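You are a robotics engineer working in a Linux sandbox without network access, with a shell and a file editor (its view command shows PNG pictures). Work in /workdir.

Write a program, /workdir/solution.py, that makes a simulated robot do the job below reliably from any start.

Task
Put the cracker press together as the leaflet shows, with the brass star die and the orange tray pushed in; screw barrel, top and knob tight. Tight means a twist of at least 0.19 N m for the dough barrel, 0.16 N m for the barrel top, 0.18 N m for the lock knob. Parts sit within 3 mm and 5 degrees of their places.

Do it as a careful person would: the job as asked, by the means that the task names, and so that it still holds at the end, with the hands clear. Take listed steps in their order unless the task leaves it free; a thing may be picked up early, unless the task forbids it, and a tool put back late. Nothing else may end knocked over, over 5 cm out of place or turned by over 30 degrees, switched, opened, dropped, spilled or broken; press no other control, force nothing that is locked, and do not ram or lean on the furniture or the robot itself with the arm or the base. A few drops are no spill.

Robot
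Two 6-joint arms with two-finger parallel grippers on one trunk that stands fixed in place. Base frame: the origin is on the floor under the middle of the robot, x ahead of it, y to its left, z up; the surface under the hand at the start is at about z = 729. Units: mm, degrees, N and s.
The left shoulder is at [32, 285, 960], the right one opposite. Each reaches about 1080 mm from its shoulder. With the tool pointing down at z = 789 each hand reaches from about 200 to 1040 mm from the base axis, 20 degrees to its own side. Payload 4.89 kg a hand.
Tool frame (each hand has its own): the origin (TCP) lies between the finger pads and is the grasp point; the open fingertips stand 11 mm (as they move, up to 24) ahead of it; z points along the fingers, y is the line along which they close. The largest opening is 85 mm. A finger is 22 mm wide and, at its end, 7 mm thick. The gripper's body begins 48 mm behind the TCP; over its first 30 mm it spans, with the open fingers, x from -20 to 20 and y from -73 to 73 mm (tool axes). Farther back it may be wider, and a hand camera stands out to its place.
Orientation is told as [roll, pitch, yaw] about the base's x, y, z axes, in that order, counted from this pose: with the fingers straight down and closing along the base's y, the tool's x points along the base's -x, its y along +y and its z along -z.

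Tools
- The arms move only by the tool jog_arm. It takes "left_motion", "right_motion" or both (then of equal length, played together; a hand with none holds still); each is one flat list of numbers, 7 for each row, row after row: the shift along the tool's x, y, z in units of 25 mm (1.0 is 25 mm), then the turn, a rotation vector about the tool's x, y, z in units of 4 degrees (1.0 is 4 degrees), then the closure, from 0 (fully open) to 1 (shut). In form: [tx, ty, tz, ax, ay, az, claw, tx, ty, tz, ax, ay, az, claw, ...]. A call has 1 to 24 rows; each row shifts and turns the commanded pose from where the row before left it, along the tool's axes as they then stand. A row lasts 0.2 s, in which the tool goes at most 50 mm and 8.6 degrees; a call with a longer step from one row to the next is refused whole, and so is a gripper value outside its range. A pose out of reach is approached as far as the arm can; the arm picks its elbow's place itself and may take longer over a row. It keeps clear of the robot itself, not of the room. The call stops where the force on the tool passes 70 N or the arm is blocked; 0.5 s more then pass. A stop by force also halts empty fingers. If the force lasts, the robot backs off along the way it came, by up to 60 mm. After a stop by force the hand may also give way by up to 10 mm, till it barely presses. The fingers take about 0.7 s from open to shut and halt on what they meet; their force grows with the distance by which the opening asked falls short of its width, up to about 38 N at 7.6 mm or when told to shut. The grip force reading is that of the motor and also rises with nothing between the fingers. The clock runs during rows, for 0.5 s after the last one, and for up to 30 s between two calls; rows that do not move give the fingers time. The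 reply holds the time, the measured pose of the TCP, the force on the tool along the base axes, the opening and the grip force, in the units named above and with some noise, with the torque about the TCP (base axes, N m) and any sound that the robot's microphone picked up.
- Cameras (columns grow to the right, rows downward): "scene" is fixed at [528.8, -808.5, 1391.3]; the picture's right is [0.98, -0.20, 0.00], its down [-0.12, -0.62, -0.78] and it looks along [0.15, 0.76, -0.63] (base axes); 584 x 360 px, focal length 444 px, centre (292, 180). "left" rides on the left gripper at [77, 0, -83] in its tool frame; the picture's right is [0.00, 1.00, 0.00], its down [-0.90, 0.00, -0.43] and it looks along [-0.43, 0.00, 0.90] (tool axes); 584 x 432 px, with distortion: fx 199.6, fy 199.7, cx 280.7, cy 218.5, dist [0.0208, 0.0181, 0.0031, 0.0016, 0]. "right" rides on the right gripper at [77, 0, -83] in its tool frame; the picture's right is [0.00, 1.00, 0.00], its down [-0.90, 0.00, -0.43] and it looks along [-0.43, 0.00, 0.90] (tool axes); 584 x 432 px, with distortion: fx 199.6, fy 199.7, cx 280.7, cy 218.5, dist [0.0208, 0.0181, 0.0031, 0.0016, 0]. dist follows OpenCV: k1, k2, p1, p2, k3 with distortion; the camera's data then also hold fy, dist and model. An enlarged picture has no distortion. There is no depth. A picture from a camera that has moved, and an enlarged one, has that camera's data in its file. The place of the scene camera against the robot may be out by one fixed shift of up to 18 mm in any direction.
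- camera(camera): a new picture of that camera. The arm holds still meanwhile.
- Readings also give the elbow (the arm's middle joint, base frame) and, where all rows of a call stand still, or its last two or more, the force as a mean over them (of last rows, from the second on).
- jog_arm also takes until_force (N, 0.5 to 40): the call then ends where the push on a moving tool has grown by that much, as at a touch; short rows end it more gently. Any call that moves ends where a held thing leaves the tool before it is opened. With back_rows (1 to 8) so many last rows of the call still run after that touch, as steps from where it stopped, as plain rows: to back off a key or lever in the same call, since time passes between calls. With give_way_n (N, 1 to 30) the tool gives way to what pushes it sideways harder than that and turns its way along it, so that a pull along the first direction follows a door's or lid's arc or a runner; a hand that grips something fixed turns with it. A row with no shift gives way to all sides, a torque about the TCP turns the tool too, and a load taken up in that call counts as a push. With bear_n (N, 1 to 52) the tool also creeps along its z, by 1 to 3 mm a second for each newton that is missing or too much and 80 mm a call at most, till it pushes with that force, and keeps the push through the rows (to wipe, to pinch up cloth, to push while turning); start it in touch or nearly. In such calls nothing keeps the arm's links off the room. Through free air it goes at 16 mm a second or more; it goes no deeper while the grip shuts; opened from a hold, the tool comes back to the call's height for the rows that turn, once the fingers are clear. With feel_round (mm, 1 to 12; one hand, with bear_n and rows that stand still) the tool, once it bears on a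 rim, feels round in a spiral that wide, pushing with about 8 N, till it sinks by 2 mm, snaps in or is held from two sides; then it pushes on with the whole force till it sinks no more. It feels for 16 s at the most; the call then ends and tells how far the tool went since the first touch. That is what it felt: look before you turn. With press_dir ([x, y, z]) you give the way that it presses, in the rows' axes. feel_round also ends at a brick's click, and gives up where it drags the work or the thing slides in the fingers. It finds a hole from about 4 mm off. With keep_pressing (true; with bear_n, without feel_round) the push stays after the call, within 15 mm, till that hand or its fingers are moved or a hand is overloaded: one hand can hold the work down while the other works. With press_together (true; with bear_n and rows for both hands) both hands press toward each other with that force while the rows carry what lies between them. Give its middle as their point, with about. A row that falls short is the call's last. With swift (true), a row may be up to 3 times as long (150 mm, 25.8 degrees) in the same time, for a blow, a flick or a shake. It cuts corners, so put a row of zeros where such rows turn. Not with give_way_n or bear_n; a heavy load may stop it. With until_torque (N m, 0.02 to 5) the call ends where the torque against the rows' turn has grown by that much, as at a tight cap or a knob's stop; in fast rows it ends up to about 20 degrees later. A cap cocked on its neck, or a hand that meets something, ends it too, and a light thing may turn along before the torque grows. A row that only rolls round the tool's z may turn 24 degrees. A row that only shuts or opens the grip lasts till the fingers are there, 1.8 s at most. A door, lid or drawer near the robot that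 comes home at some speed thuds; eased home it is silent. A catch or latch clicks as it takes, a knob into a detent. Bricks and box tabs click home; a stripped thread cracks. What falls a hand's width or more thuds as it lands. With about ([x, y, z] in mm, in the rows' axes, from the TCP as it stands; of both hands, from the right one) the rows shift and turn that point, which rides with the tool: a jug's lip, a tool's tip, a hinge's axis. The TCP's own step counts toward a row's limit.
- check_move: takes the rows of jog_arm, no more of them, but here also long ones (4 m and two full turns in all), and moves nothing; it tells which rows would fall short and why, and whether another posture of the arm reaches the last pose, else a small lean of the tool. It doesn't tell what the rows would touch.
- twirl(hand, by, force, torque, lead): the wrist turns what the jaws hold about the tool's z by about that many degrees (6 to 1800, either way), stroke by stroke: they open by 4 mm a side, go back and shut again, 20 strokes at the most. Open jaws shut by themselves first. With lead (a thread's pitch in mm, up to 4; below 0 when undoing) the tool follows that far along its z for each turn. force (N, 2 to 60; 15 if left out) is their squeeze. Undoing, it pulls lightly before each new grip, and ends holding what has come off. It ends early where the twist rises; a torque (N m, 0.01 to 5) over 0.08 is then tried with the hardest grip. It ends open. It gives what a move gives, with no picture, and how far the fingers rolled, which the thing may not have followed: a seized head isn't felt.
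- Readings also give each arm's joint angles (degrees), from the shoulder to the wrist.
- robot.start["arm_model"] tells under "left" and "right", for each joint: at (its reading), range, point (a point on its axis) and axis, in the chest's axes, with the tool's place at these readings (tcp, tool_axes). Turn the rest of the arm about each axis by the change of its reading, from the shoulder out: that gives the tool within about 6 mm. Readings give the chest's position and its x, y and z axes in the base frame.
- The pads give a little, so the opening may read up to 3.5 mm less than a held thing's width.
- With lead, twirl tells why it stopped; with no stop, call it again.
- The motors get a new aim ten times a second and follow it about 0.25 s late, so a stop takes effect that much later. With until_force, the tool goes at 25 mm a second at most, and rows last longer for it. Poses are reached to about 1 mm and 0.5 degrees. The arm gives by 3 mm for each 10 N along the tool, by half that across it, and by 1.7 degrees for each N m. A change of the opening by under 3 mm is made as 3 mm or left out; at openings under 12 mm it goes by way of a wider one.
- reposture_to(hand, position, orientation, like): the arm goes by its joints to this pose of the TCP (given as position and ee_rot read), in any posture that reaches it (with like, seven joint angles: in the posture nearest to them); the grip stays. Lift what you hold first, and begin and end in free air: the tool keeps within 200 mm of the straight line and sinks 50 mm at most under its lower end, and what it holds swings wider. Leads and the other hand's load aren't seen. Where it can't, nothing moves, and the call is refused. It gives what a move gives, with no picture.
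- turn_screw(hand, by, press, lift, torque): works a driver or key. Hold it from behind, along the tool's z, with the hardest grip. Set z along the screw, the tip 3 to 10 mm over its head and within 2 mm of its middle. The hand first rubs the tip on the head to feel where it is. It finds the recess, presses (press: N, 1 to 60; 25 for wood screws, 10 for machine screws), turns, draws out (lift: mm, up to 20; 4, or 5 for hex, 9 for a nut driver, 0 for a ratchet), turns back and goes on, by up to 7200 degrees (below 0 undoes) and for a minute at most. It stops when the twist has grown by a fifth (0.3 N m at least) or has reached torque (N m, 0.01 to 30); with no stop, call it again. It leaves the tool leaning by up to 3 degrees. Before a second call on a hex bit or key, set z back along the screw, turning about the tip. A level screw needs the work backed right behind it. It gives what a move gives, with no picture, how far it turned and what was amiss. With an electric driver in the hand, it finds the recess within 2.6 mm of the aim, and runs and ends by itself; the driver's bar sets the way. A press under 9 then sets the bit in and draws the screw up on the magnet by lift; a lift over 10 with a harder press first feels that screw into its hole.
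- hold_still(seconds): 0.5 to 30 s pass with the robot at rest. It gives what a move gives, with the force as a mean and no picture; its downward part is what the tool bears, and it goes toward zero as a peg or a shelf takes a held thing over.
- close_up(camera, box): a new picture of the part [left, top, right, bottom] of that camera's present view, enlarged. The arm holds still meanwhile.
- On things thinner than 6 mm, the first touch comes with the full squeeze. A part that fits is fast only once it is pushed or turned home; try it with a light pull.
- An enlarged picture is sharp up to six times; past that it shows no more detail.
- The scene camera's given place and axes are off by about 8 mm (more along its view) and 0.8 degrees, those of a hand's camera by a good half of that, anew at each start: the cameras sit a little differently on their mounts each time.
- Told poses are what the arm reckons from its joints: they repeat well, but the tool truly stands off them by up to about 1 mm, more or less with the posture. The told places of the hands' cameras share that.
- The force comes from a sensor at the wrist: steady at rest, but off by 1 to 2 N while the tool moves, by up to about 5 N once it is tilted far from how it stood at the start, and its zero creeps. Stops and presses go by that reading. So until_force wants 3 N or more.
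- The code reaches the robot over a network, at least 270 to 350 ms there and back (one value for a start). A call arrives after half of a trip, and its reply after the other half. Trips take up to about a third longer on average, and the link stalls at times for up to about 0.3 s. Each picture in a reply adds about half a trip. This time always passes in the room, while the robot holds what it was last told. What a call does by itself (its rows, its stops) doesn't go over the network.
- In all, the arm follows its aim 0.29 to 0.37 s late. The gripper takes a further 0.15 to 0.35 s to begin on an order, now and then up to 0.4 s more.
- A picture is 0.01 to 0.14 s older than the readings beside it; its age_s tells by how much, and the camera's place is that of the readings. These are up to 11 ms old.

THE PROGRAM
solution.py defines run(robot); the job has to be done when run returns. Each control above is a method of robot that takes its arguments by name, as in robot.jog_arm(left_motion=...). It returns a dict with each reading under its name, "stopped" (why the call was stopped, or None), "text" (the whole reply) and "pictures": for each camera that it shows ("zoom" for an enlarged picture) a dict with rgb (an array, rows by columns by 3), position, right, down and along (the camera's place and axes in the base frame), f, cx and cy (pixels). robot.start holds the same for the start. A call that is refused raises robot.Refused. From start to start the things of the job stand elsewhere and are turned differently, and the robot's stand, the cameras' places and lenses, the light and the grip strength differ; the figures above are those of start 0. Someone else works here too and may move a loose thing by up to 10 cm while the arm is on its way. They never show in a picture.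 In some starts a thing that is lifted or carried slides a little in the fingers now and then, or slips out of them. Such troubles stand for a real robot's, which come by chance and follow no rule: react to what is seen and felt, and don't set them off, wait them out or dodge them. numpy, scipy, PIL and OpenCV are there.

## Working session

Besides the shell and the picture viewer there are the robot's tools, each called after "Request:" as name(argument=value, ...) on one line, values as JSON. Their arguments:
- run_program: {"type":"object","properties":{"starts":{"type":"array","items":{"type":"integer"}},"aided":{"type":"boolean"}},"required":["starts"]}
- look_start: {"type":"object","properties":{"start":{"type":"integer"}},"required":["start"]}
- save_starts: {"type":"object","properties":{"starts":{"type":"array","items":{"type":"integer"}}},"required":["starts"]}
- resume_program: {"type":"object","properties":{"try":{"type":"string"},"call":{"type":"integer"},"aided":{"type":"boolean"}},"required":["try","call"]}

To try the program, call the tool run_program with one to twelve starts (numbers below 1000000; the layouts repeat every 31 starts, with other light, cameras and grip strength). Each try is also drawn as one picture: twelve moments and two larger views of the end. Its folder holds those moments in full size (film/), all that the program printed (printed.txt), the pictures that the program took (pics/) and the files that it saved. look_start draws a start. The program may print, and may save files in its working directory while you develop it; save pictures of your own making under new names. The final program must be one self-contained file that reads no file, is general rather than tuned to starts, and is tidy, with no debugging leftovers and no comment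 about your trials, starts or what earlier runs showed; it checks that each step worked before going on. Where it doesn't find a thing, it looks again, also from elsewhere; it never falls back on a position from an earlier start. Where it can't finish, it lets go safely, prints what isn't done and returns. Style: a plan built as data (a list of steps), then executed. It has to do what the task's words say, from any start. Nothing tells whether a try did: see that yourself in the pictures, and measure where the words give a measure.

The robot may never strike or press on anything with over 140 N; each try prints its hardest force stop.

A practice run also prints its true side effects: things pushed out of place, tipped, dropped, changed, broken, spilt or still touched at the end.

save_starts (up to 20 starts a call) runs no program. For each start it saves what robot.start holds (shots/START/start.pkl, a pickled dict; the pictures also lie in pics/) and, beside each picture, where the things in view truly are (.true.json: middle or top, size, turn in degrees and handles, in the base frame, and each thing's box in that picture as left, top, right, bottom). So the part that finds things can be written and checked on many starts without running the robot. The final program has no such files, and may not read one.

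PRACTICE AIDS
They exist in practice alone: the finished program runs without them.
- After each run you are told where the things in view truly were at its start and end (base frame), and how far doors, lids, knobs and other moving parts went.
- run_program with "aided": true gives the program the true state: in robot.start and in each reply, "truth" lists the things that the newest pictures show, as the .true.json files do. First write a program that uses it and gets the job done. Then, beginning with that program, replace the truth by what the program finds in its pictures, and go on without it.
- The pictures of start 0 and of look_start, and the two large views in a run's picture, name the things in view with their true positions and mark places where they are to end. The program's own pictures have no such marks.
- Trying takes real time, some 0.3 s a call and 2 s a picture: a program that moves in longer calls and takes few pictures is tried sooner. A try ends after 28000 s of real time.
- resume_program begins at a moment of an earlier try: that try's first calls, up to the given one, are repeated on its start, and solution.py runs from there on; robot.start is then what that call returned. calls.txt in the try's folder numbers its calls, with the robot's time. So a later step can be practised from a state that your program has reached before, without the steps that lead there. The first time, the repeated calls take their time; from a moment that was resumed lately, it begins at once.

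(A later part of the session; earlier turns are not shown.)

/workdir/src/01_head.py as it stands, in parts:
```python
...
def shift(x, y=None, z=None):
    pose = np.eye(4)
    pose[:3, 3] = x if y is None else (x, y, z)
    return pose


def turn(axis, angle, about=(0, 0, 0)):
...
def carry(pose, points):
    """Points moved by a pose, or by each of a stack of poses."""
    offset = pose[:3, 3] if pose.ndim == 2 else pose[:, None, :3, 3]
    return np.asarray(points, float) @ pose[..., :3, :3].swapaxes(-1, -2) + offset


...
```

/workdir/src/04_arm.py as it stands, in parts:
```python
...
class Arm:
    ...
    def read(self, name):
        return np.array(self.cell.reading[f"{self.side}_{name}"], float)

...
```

View /workdir/tmp/a.png

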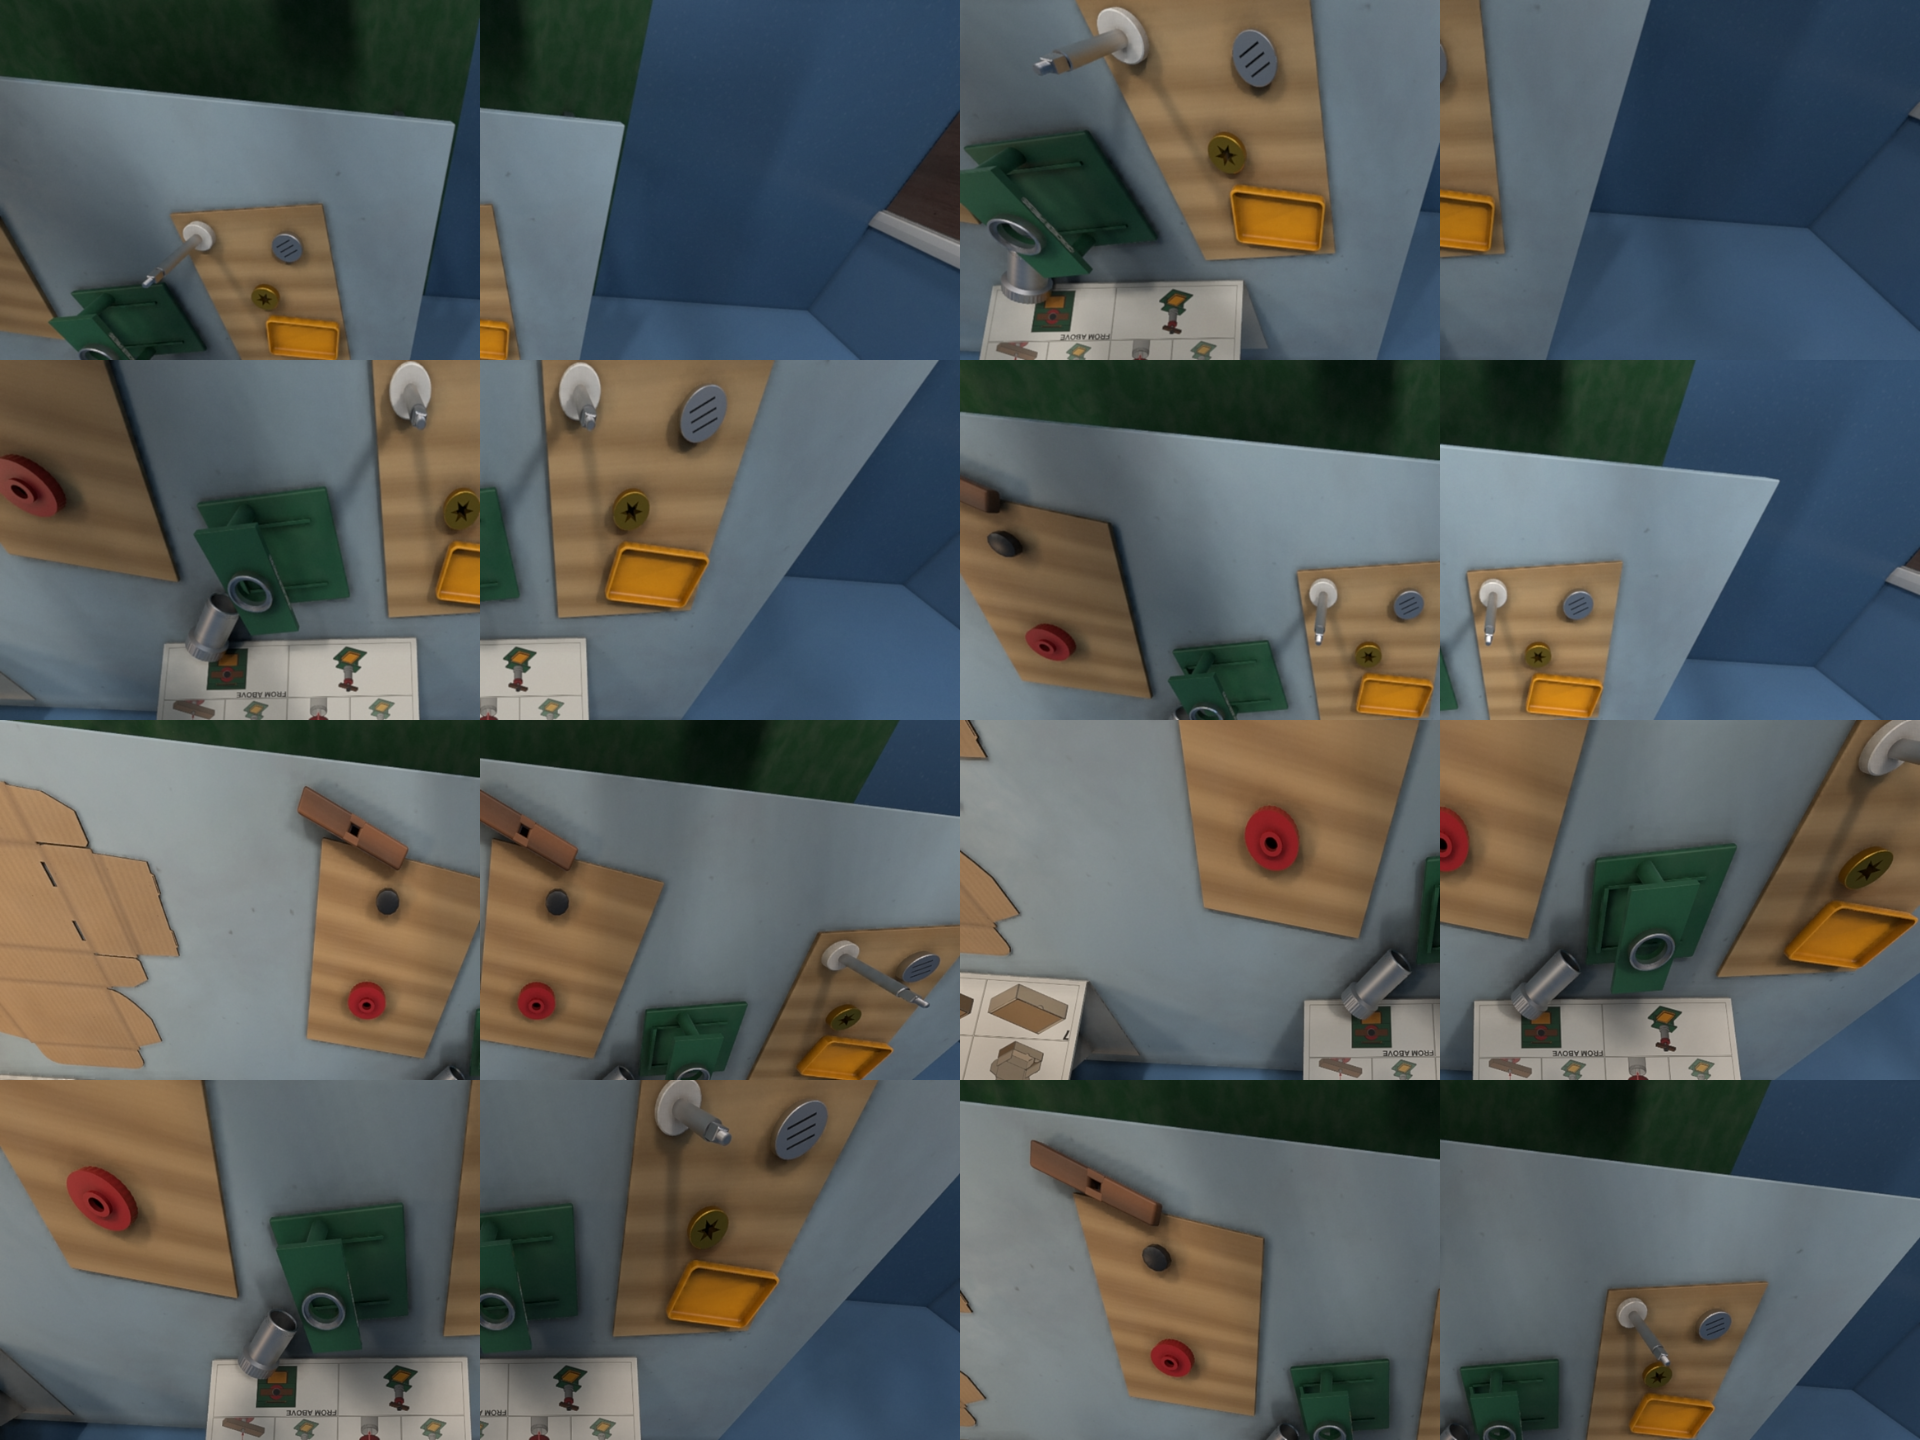

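```bash
cd /workdir && python -c "
import pickle,numpy as np,cv2,glob
S=[]
for s in range(93,109):
    L=pickle.load(open(glob.glob(f'runs/02[56]_start{s}/log.pkl')[0],'rb'))
    S.append(cv2.resize(np.asarray(L[16]['pic']['rgb']),(480,360)))
cv2.imwrite('tmp/a.png',np.vstack([np.hstack(S[i:i+4]) for i in range(0,16,4)])[...,::-1])
"
```

```text
(no output)
```

View /workdir/tmp/a.png

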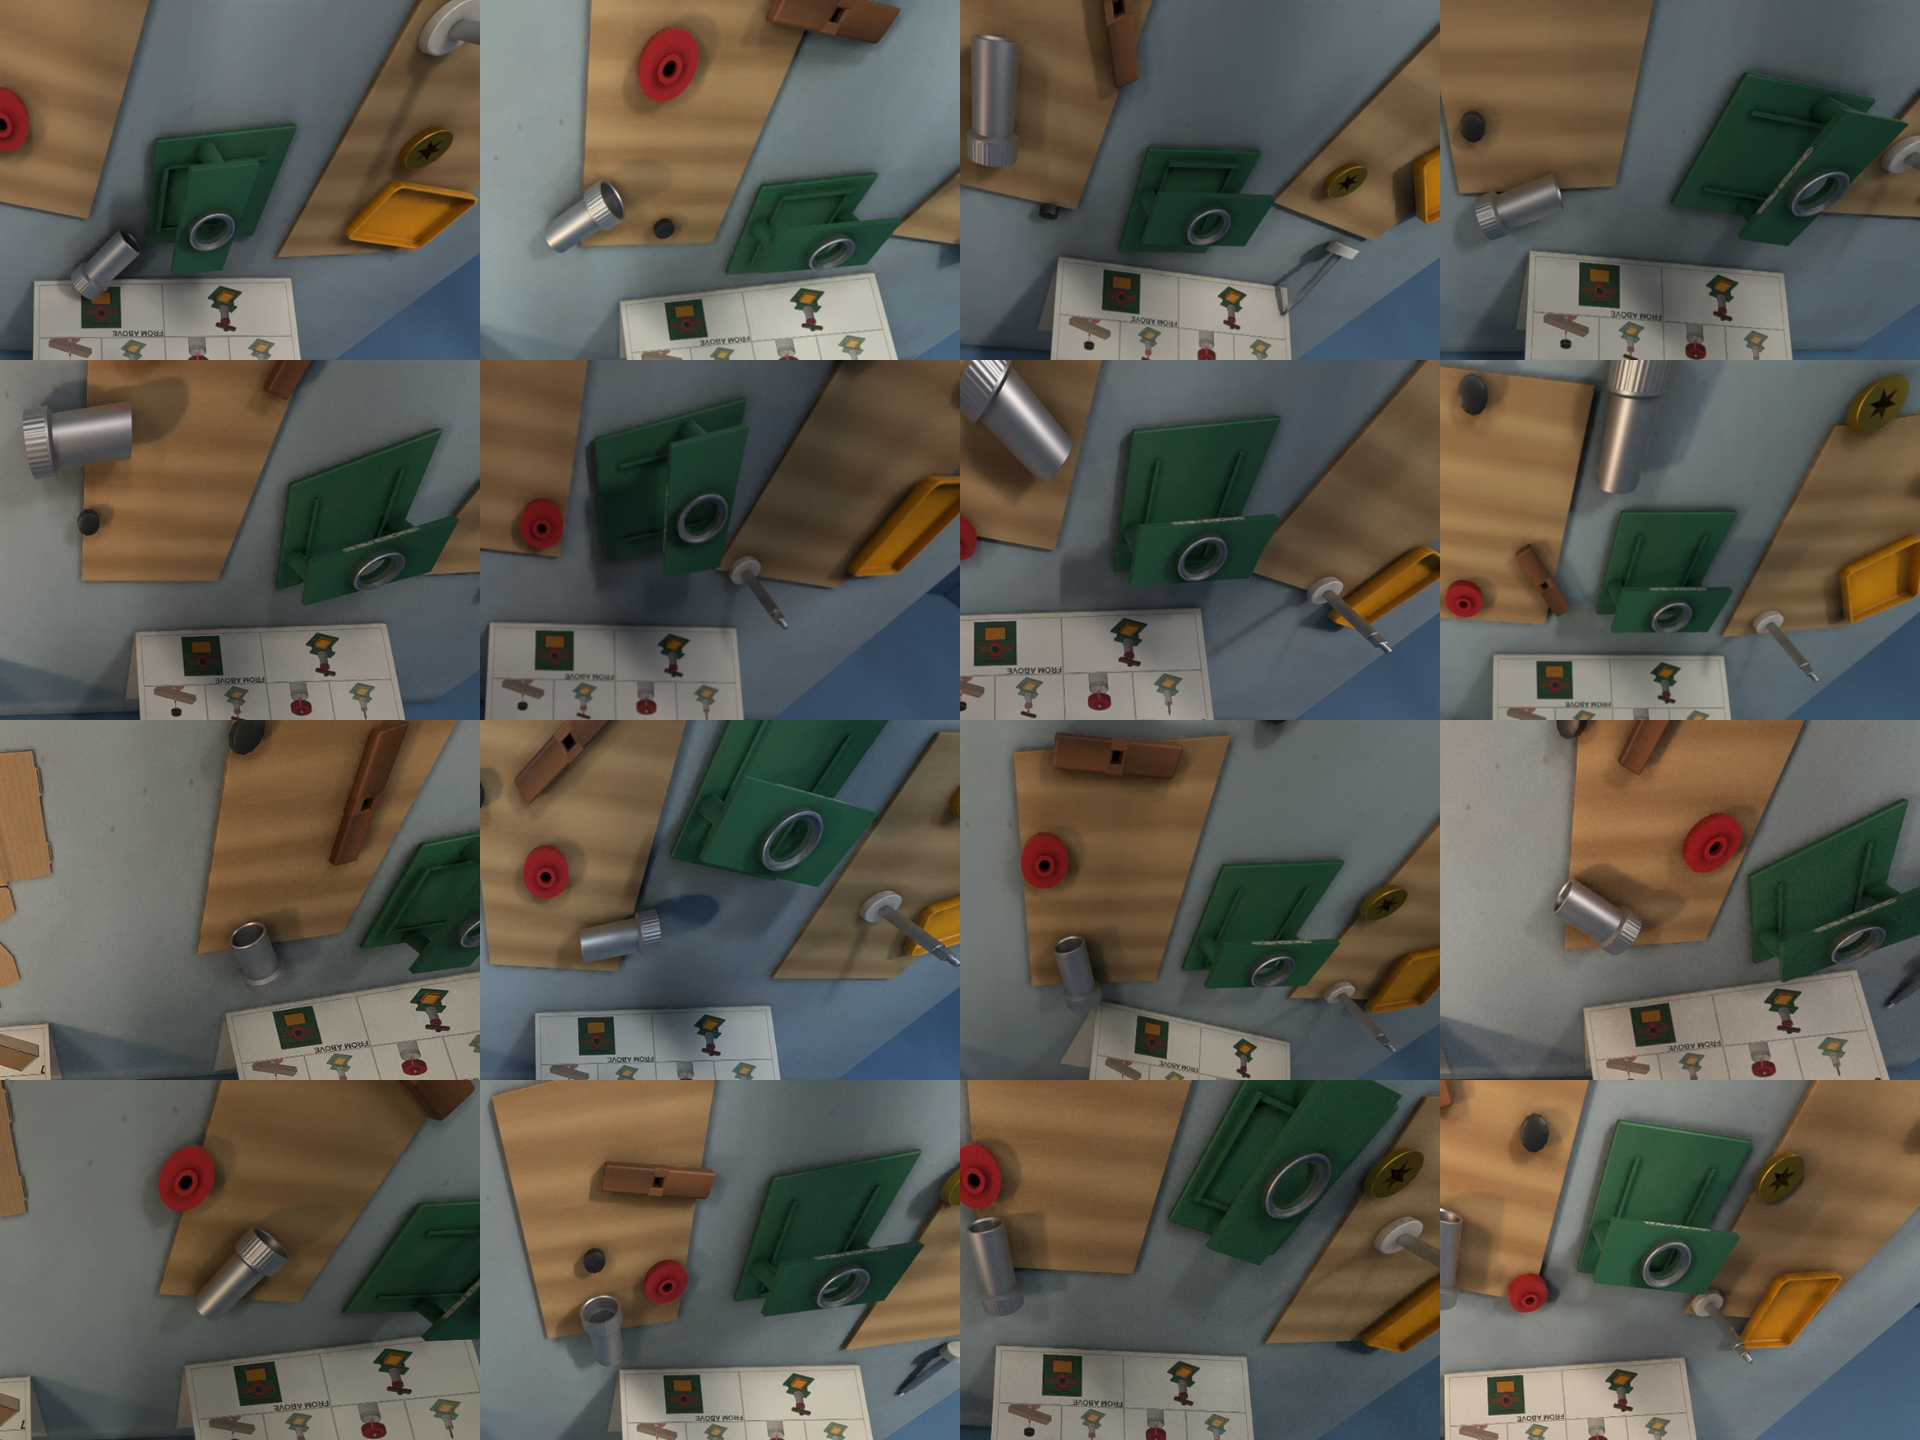

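```bash
cd /workdir && cat > dev/colstat.py <<'EOF'
import pickle,glob
for f in ('01_head',): exec(open(f'/workdir/src/{f}.py').read())
D={}
def proj(p,P):
    R=np.array([p['right'],p['down'],p['along']]); q=(P-p['position'])@R.T
    return q[:,:2]/q[:,2:]*p['f']+[p['cx']-.5,p['cy']-.5]
ring=lambda r,z:np.array([(r*np.cos(a),r*np.sin(a),z) for a in np.linspace(0,6.28,12,endpoint=False)])
for s in range(93,109):
    L=pickle.load(open(glob.glob(f'runs/02[56]_start{s}/log.pkl')[0],'rb'))
    for k,e in enumerate(L):
        if k%13>=8: continue
        p=e['pic']; F=np.log(cv2.GaussianBlur(np.asarray(p['rgb']).astype(np.float32),(0,0),0.9)+8)
        F=np.dstack([F[...,1],F[...,0]-F[...,1],F[...,2]-F[...,1]])
        g=F[::6,::6].reshape(-1,3); m=(np.abs(g[:,1]+.12)<.2)&(np.abs(g[:,2]-.03)<.17); tab=np.median(g[m],0) if m.sum()>300 else None
        if tab is None: continue
        D.setdefault('table',[]).append(np.r_[s,k,tab,0,0,0])
        for t in e['truth']:
            T=shift(t['centre'])@turn(Z,t['yaw']); n=t['name']
            P={'press stand':ring(45,-30),'catch tray':ring(20,0),'star die':ring(16,6),'ribbon die':ring(16,6),'barrel top':ring(17,5),'lock knob':ring(5,0),
               'plunger handle':np.array([(x,0,4) for x in(-45,-35,-25,25,35,45)]),'dough barrel':ring(10,0),'press parts board':ring(80,4),'press leaflet':ring(40,0)+(0,-60,-80),
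               'plunger':ring(13,-53) if t['tilt']<5 else None}.get(n)
            if P is None: continue
            uv=proj(p,carry(T,P))
            if (uv<2).any() or (uv>[580,432]).any(): continue
            c=np.median(F[uv[:,1].round().astype(int),uv[:,0].round().astype(int)],0)
            D.setdefault(n,[]).append(np.r_[s,k,c,c-tab])
np.set_printoptions(precision=2,suppress=True,linewidth=200)
for n,v in D.items():
    v=np.array(v); print(n,len(v)); print(np.percentile(v[:,2:],[3,16,50,84,97],axis=0).T)
v=np.array(D['table'])
for s in range(93,109): print(s,v[v[:,0]==s][:,3])
pickle.dump(D,open('tmp/col.pkl','wb'))
EOF
python dev/colstat.py
```

```text
Traceback (most recent call last):
  File "/workdir/dev/colstat.py", line 18, in <module>
    T=shift(t['centre'])@turn(Z,t['yaw']); n=t['name']
                                ~^^^^^^^
KeyError: 'yaw'
```

```bash
cd /workdir && sed -i "s/turn(Z,t\['yaw'\])/turn(Z,t.get('yaw',0))/; s/if t\['tilt'\]<5/if t.get('tilt',0)<5/; s/for t in e\['truth'\]:/for t in [t for t in e['truth'] if 'centre' in t]:/" dev/colstat.py && python dev/colstat.py
```

```text
table 256
[[ 4.51  4.65  4.76  4.92  5.07]
 [-0.14 -0.11 -0.08 -0.03  0.02]
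 [-0.06 -0.03  0.02  0.06  0.09]
 [ 0.    0.    0.    0.    0.  ]
 [ 0.    0.    0.    0.    0.  ]
 [ 0.    0.    0.    0.    0.  ]]
press stand 142
[[ 3.79  3.96  4.1   4.27  4.43]
 [-0.63 -0.6  -0.56 -0.51 -0.44]
 [-0.37 -0.35 -0.31 -0.26 -0.23]
 [-0.88 -0.77 -0.62 -0.5  -0.41]
 [-0.55 -0.52 -0.49 -0.44 -0.36]
 [-0.36 -0.35 -0.32 -0.29 -0.26]]
catch tray 123
[[ 4.37  4.5   4.67  4.83  4.99]
 [ 0.37  0.4   0.41  0.44  0.47]
 [-1.59 -1.52 -1.42 -1.33 -1.26]
 [-0.29 -0.17 -0.07  0.02  0.09]
 [ 0.48  0.5   0.51  0.52  0.53]
 [-1.6  -1.54 -1.47 -1.38 -1.27]]
star die 131
[[ 3.9   4.02  4.18  4.45  4.8 ]
 [ 0.09  0.14  0.18  0.24  0.28]
 [-0.98 -0.92 -0.84 -0.71 -0.37]
 [-0.79 -0.69 -0.56 -0.42  0.1 ]
 [ 0.17  0.23  0.27  0.32  0.35]
 [-0.99 -0.95 -0.87 -0.75 -0.4 ]]
plunger 103
[[ 4.22  4.54  4.86  5.    5.18]
 [ 0.    0.01  0.03  0.06  0.07]
 [-0.12 -0.08 -0.05 -0.01  0.01]
 [-0.41 -0.18  0.12  0.27  0.35]
 [ 0.08  0.1   0.13  0.14  0.16]
 [-0.13 -0.11 -0.09 -0.07 -0.04]]
ribbon die 64
[[ 4.2   4.27  4.44  4.57  4.72]
 [-0.11 -0.1  -0.05 -0.01  0.07]
 [-0.04  0.03  0.08  0.11  0.15]
 [-0.46 -0.43 -0.38 -0.22 -0.16]
 [-0.    0.01  0.05  0.07  0.14]
 [-0.09  0.    0.03  0.06  0.07]]
press parts board 133
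[[ 4.24  4.44  4.58  4.74  4.91]
 [ 0.18  0.2   0.22  0.26  0.33]
 [-0.41 -0.39 -0.35 -0.31 -0.27]
 [-0.5  -0.34 -0.19 -0.09 -0.  ]
 [ 0.27  0.29  0.31  0.32  0.34]
 [-0.4  -0.39 -0.37 -0.35 -0.33]]
dough barrel 127
[[ 4.24  4.38  4.6   4.8   5.17]
 [-0.1  -0.06  0.01  0.07  0.1 ]
 [-0.11 -0.04  0.01  0.06  0.09]
 [-0.55 -0.42 -0.21  0.04  0.39]
 [-0.05 -0.01  0.06  0.12  0.16]
 [-0.09 -0.04  0.    0.07  0.1 ]]
barrel top 115
[[ 3.23  3.44  3.62  4.06  4.48]
 [ 0.49  0.83  1.22  1.32  1.38]
 [-0.19 -0.11  0.03  0.08  0.13]
 [-1.48 -1.34 -1.21 -0.8  -0.29]
 [ 0.54  0.88  1.26  1.37  1.41]
 [-0.16 -0.11  0.03  0.08  0.1 ]]
lock knob 104
[[ 3.07  3.46  3.74  3.96  4.3 ]
 [-0.05 -0.02  0.02  0.08  0.13]
 [-0.14 -0.07 -0.02  0.02  0.05]
 [-1.68 -1.3  -1.11 -0.84 -0.62]
 [ 0.02  0.04  0.08  0.13  0.2 ]
 [-0.13 -0.06 -0.01  0.02  0.04]]
plunger handle 78
[[ 3.71  3.93  4.11  4.24  4.41]
 [ 0.24  0.32  0.38  0.41  0.47]
 [-0.4  -0.38 -0.34 -0.27 -0.22]
 [-1.05 -0.88 -0.7  -0.57 -0.42]
 [ 0.31  0.39  0.43  0.48  0.49]
 [-0.38 -0.37 -0.33 -0.29 -0.24]]
press leaflet 32
[[ 4.47  4.71  4.98  5.12  5.22]
 [-0.02  0.01  0.03  0.05  0.09]
 [-0.1  -0.1  -0.06 -0.04 -0.03]
 [-0.19  0.12  0.31  0.4   0.45]
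 [ 0.04  0.06  0.11  0.12  0.14]
 [-0.11 -0.1  -0.08 -0.05 -0.02]]
93 [-0.11 -0.13 -0.11 -0.13 -0.11 -0.12 -0.11 -0.12 -0.05 -0.09 -0.06 -0.09 -0.08 -0.09 -0.07 -0.09]
94 [-0.09 -0.1  -0.08 -0.1  -0.04 -0.09 -0.07 -0.1  -0.06 -0.1  -0.07 -0.09 -0.06 -0.12 -0.07 -0.12]
95 [-0.09 -0.09 -0.09 -0.1  -0.09 -0.09 -0.08 -0.09 -0.06 -0.09 -0.06 -0.1  -0.09 -0.1  -0.07 -0.1 ]
96 [-0.12 -0.13 -0.11 -0.14 -0.1  -0.13 -0.11 -0.13 -0.06 -0.1  -0.06 -0.1  -0.07 -0.11 -0.08 -0.11]
97 [-0.09 -0.12 -0.07 -0.12 -0.03 -0.1  -0.06 -0.11  0.01 -0.02  0.01 -0.03  0.01 -0.05  0.   -0.06]
98 [-0.09 -0.09 -0.09 -0.09 -0.08 -0.09 -0.09 -0.09 -0.04 -0.08 -0.04 -0.08 -0.07 -0.09 -0.06 -0.09]
99 [-0.1  -0.1  -0.1  -0.1  -0.09 -0.1  -0.1  -0.1  -0.05 -0.08 -0.04 -0.07 -0.06 -0.09 -0.06 -0.08]
100 [-0.07 -0.08 -0.06 -0.09 -0.04 -0.07 -0.05 -0.08 -0.02 -0.09 -0.02 -0.08 -0.06 -0.1  -0.04 -0.1 ]
101 [-0.08 -0.11 -0.07 -0.11 -0.02 -0.1  -0.04 -0.1   0.01 -0.02  0.   -0.    0.   -0.05  0.   -0.05]
102 [-0.14 -0.15 -0.13 -0.15 -0.08 -0.14 -0.08 -0.14 -0.09 -0.13 -0.08 -0.14 -0.09 -0.17 -0.1  -0.17]
103 [-0.12 -0.13 -0.11 -0.13 -0.09 -0.12 -0.09 -0.13 -0.03 -0.06 -0.03 -0.07 -0.03 -0.08 -0.04 -0.08]
104 [-0.01 -0.04 -0.01 -0.05  0.03 -0.03  0.01 -0.03  0.03  0.01  0.03  0.02  0.04 -0.03  0.03 -0.03]
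105 [-0.09 -0.11 -0.07 -0.11 -0.02 -0.09 -0.05 -0.1  -0.02 -0.05 -0.03 -0.03 -0.02 -0.08 -0.03 -0.08]
106 [-0.11 -0.12 -0.1  -0.11 -0.09 -0.1  -0.1  -0.12 -0.05 -0.08 -0.05 -0.08 -0.06 -0.09 -0.06 -0.09]
107 [-0.06 -0.08 -0.05 -0.09 -0.02 -0.08 -0.03 -0.07 -0.01 -0.06 -0.01 -0.06 -0.02 -0.09 -0.01 -0.08]
108 [-0.07 -0.1  -0.09 -0.1  -0.04 -0.09 -0.05 -0.09  0.03 -0.03  0.03 -0.03 -0.   -0.06  0.02 -0.04]
```

```bash
cd /workdir && python -c "
import pickle,numpy as np,cv2,glob
L=pickle.load(open('runs/004_start14/log.pkl','rb'))
print([(i,e['name'],e['h']) for i,e in enumerate(L)])
seen={}
S=[]
for e in L:
    seen[e['name']]=seen.get(e['name'],0)+1
    if seen[e['name']] in (1,3): S.append(cv2.resize(np.asarray(e['pic']['rgb']),(480,360)))
while len(S)%4: S.append(S[0]*0)
cv2.imwrite('tmp/a.png',np.vstack([np.hstack(S[i:i+4]) for i in range(0,len(S),4)])[...,::-1])
"
```

```text
[(0, 'press stand', 'right'), (1, 'press stand', 'right'), (2, 'press stand', 'right'), (3, 'press stand', 'right'), (4, 'press stand', 'right'), (5, 'press stand', 'right'), (6, 'press stand', 'right'), (7, 'press stand', 'right'), (8, 'dough barrel', 'right'), (9, 'dough barrel', 'right'), (10, 'dough barrel', 'right'), (11, 'barrel top', 'right'), (12, 'barrel top', 'right'), (13, 'barrel top', 'right'), (14, 'lock knob', 'right'), (15, 'lock knob', 'right'), (16, 'lock knob', 'right'), (17, 'plunger handle', 'right'), (18, 'plunger handle', 'right'), (19, 'plunger handle', 'right'), (20, 'press stand', 'left'), (21, 'press stand', 'left'), (22, 'press stand', 'left'), (23, 'press stand', 'left'), (24, 'press stand', 'left'), (25, 'press stand', 'left'), (26, 'press stand', 'left'), (27, 'press stand', 'left'), (28, 'star die', 'left'), (29, 'star die', 'left'), (30, 'star die', 'left'), (31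, 'ribbon die', 'left'), (32, 'ribbon die', 'left'), (33, 'ribbon die', 'left'), (34, 'catch tray', 'left'), (35, 'catch tray', 'left'), (36, 'catch tray', 'left'), (37, 'plunger', 'left'), (38, 'plunger', 'left'), (39, 'plunger', 'left'), (40, 'plunger', 'left'), (41, 'plunger', 'left'), (42, 'plunger', 'left')]
```

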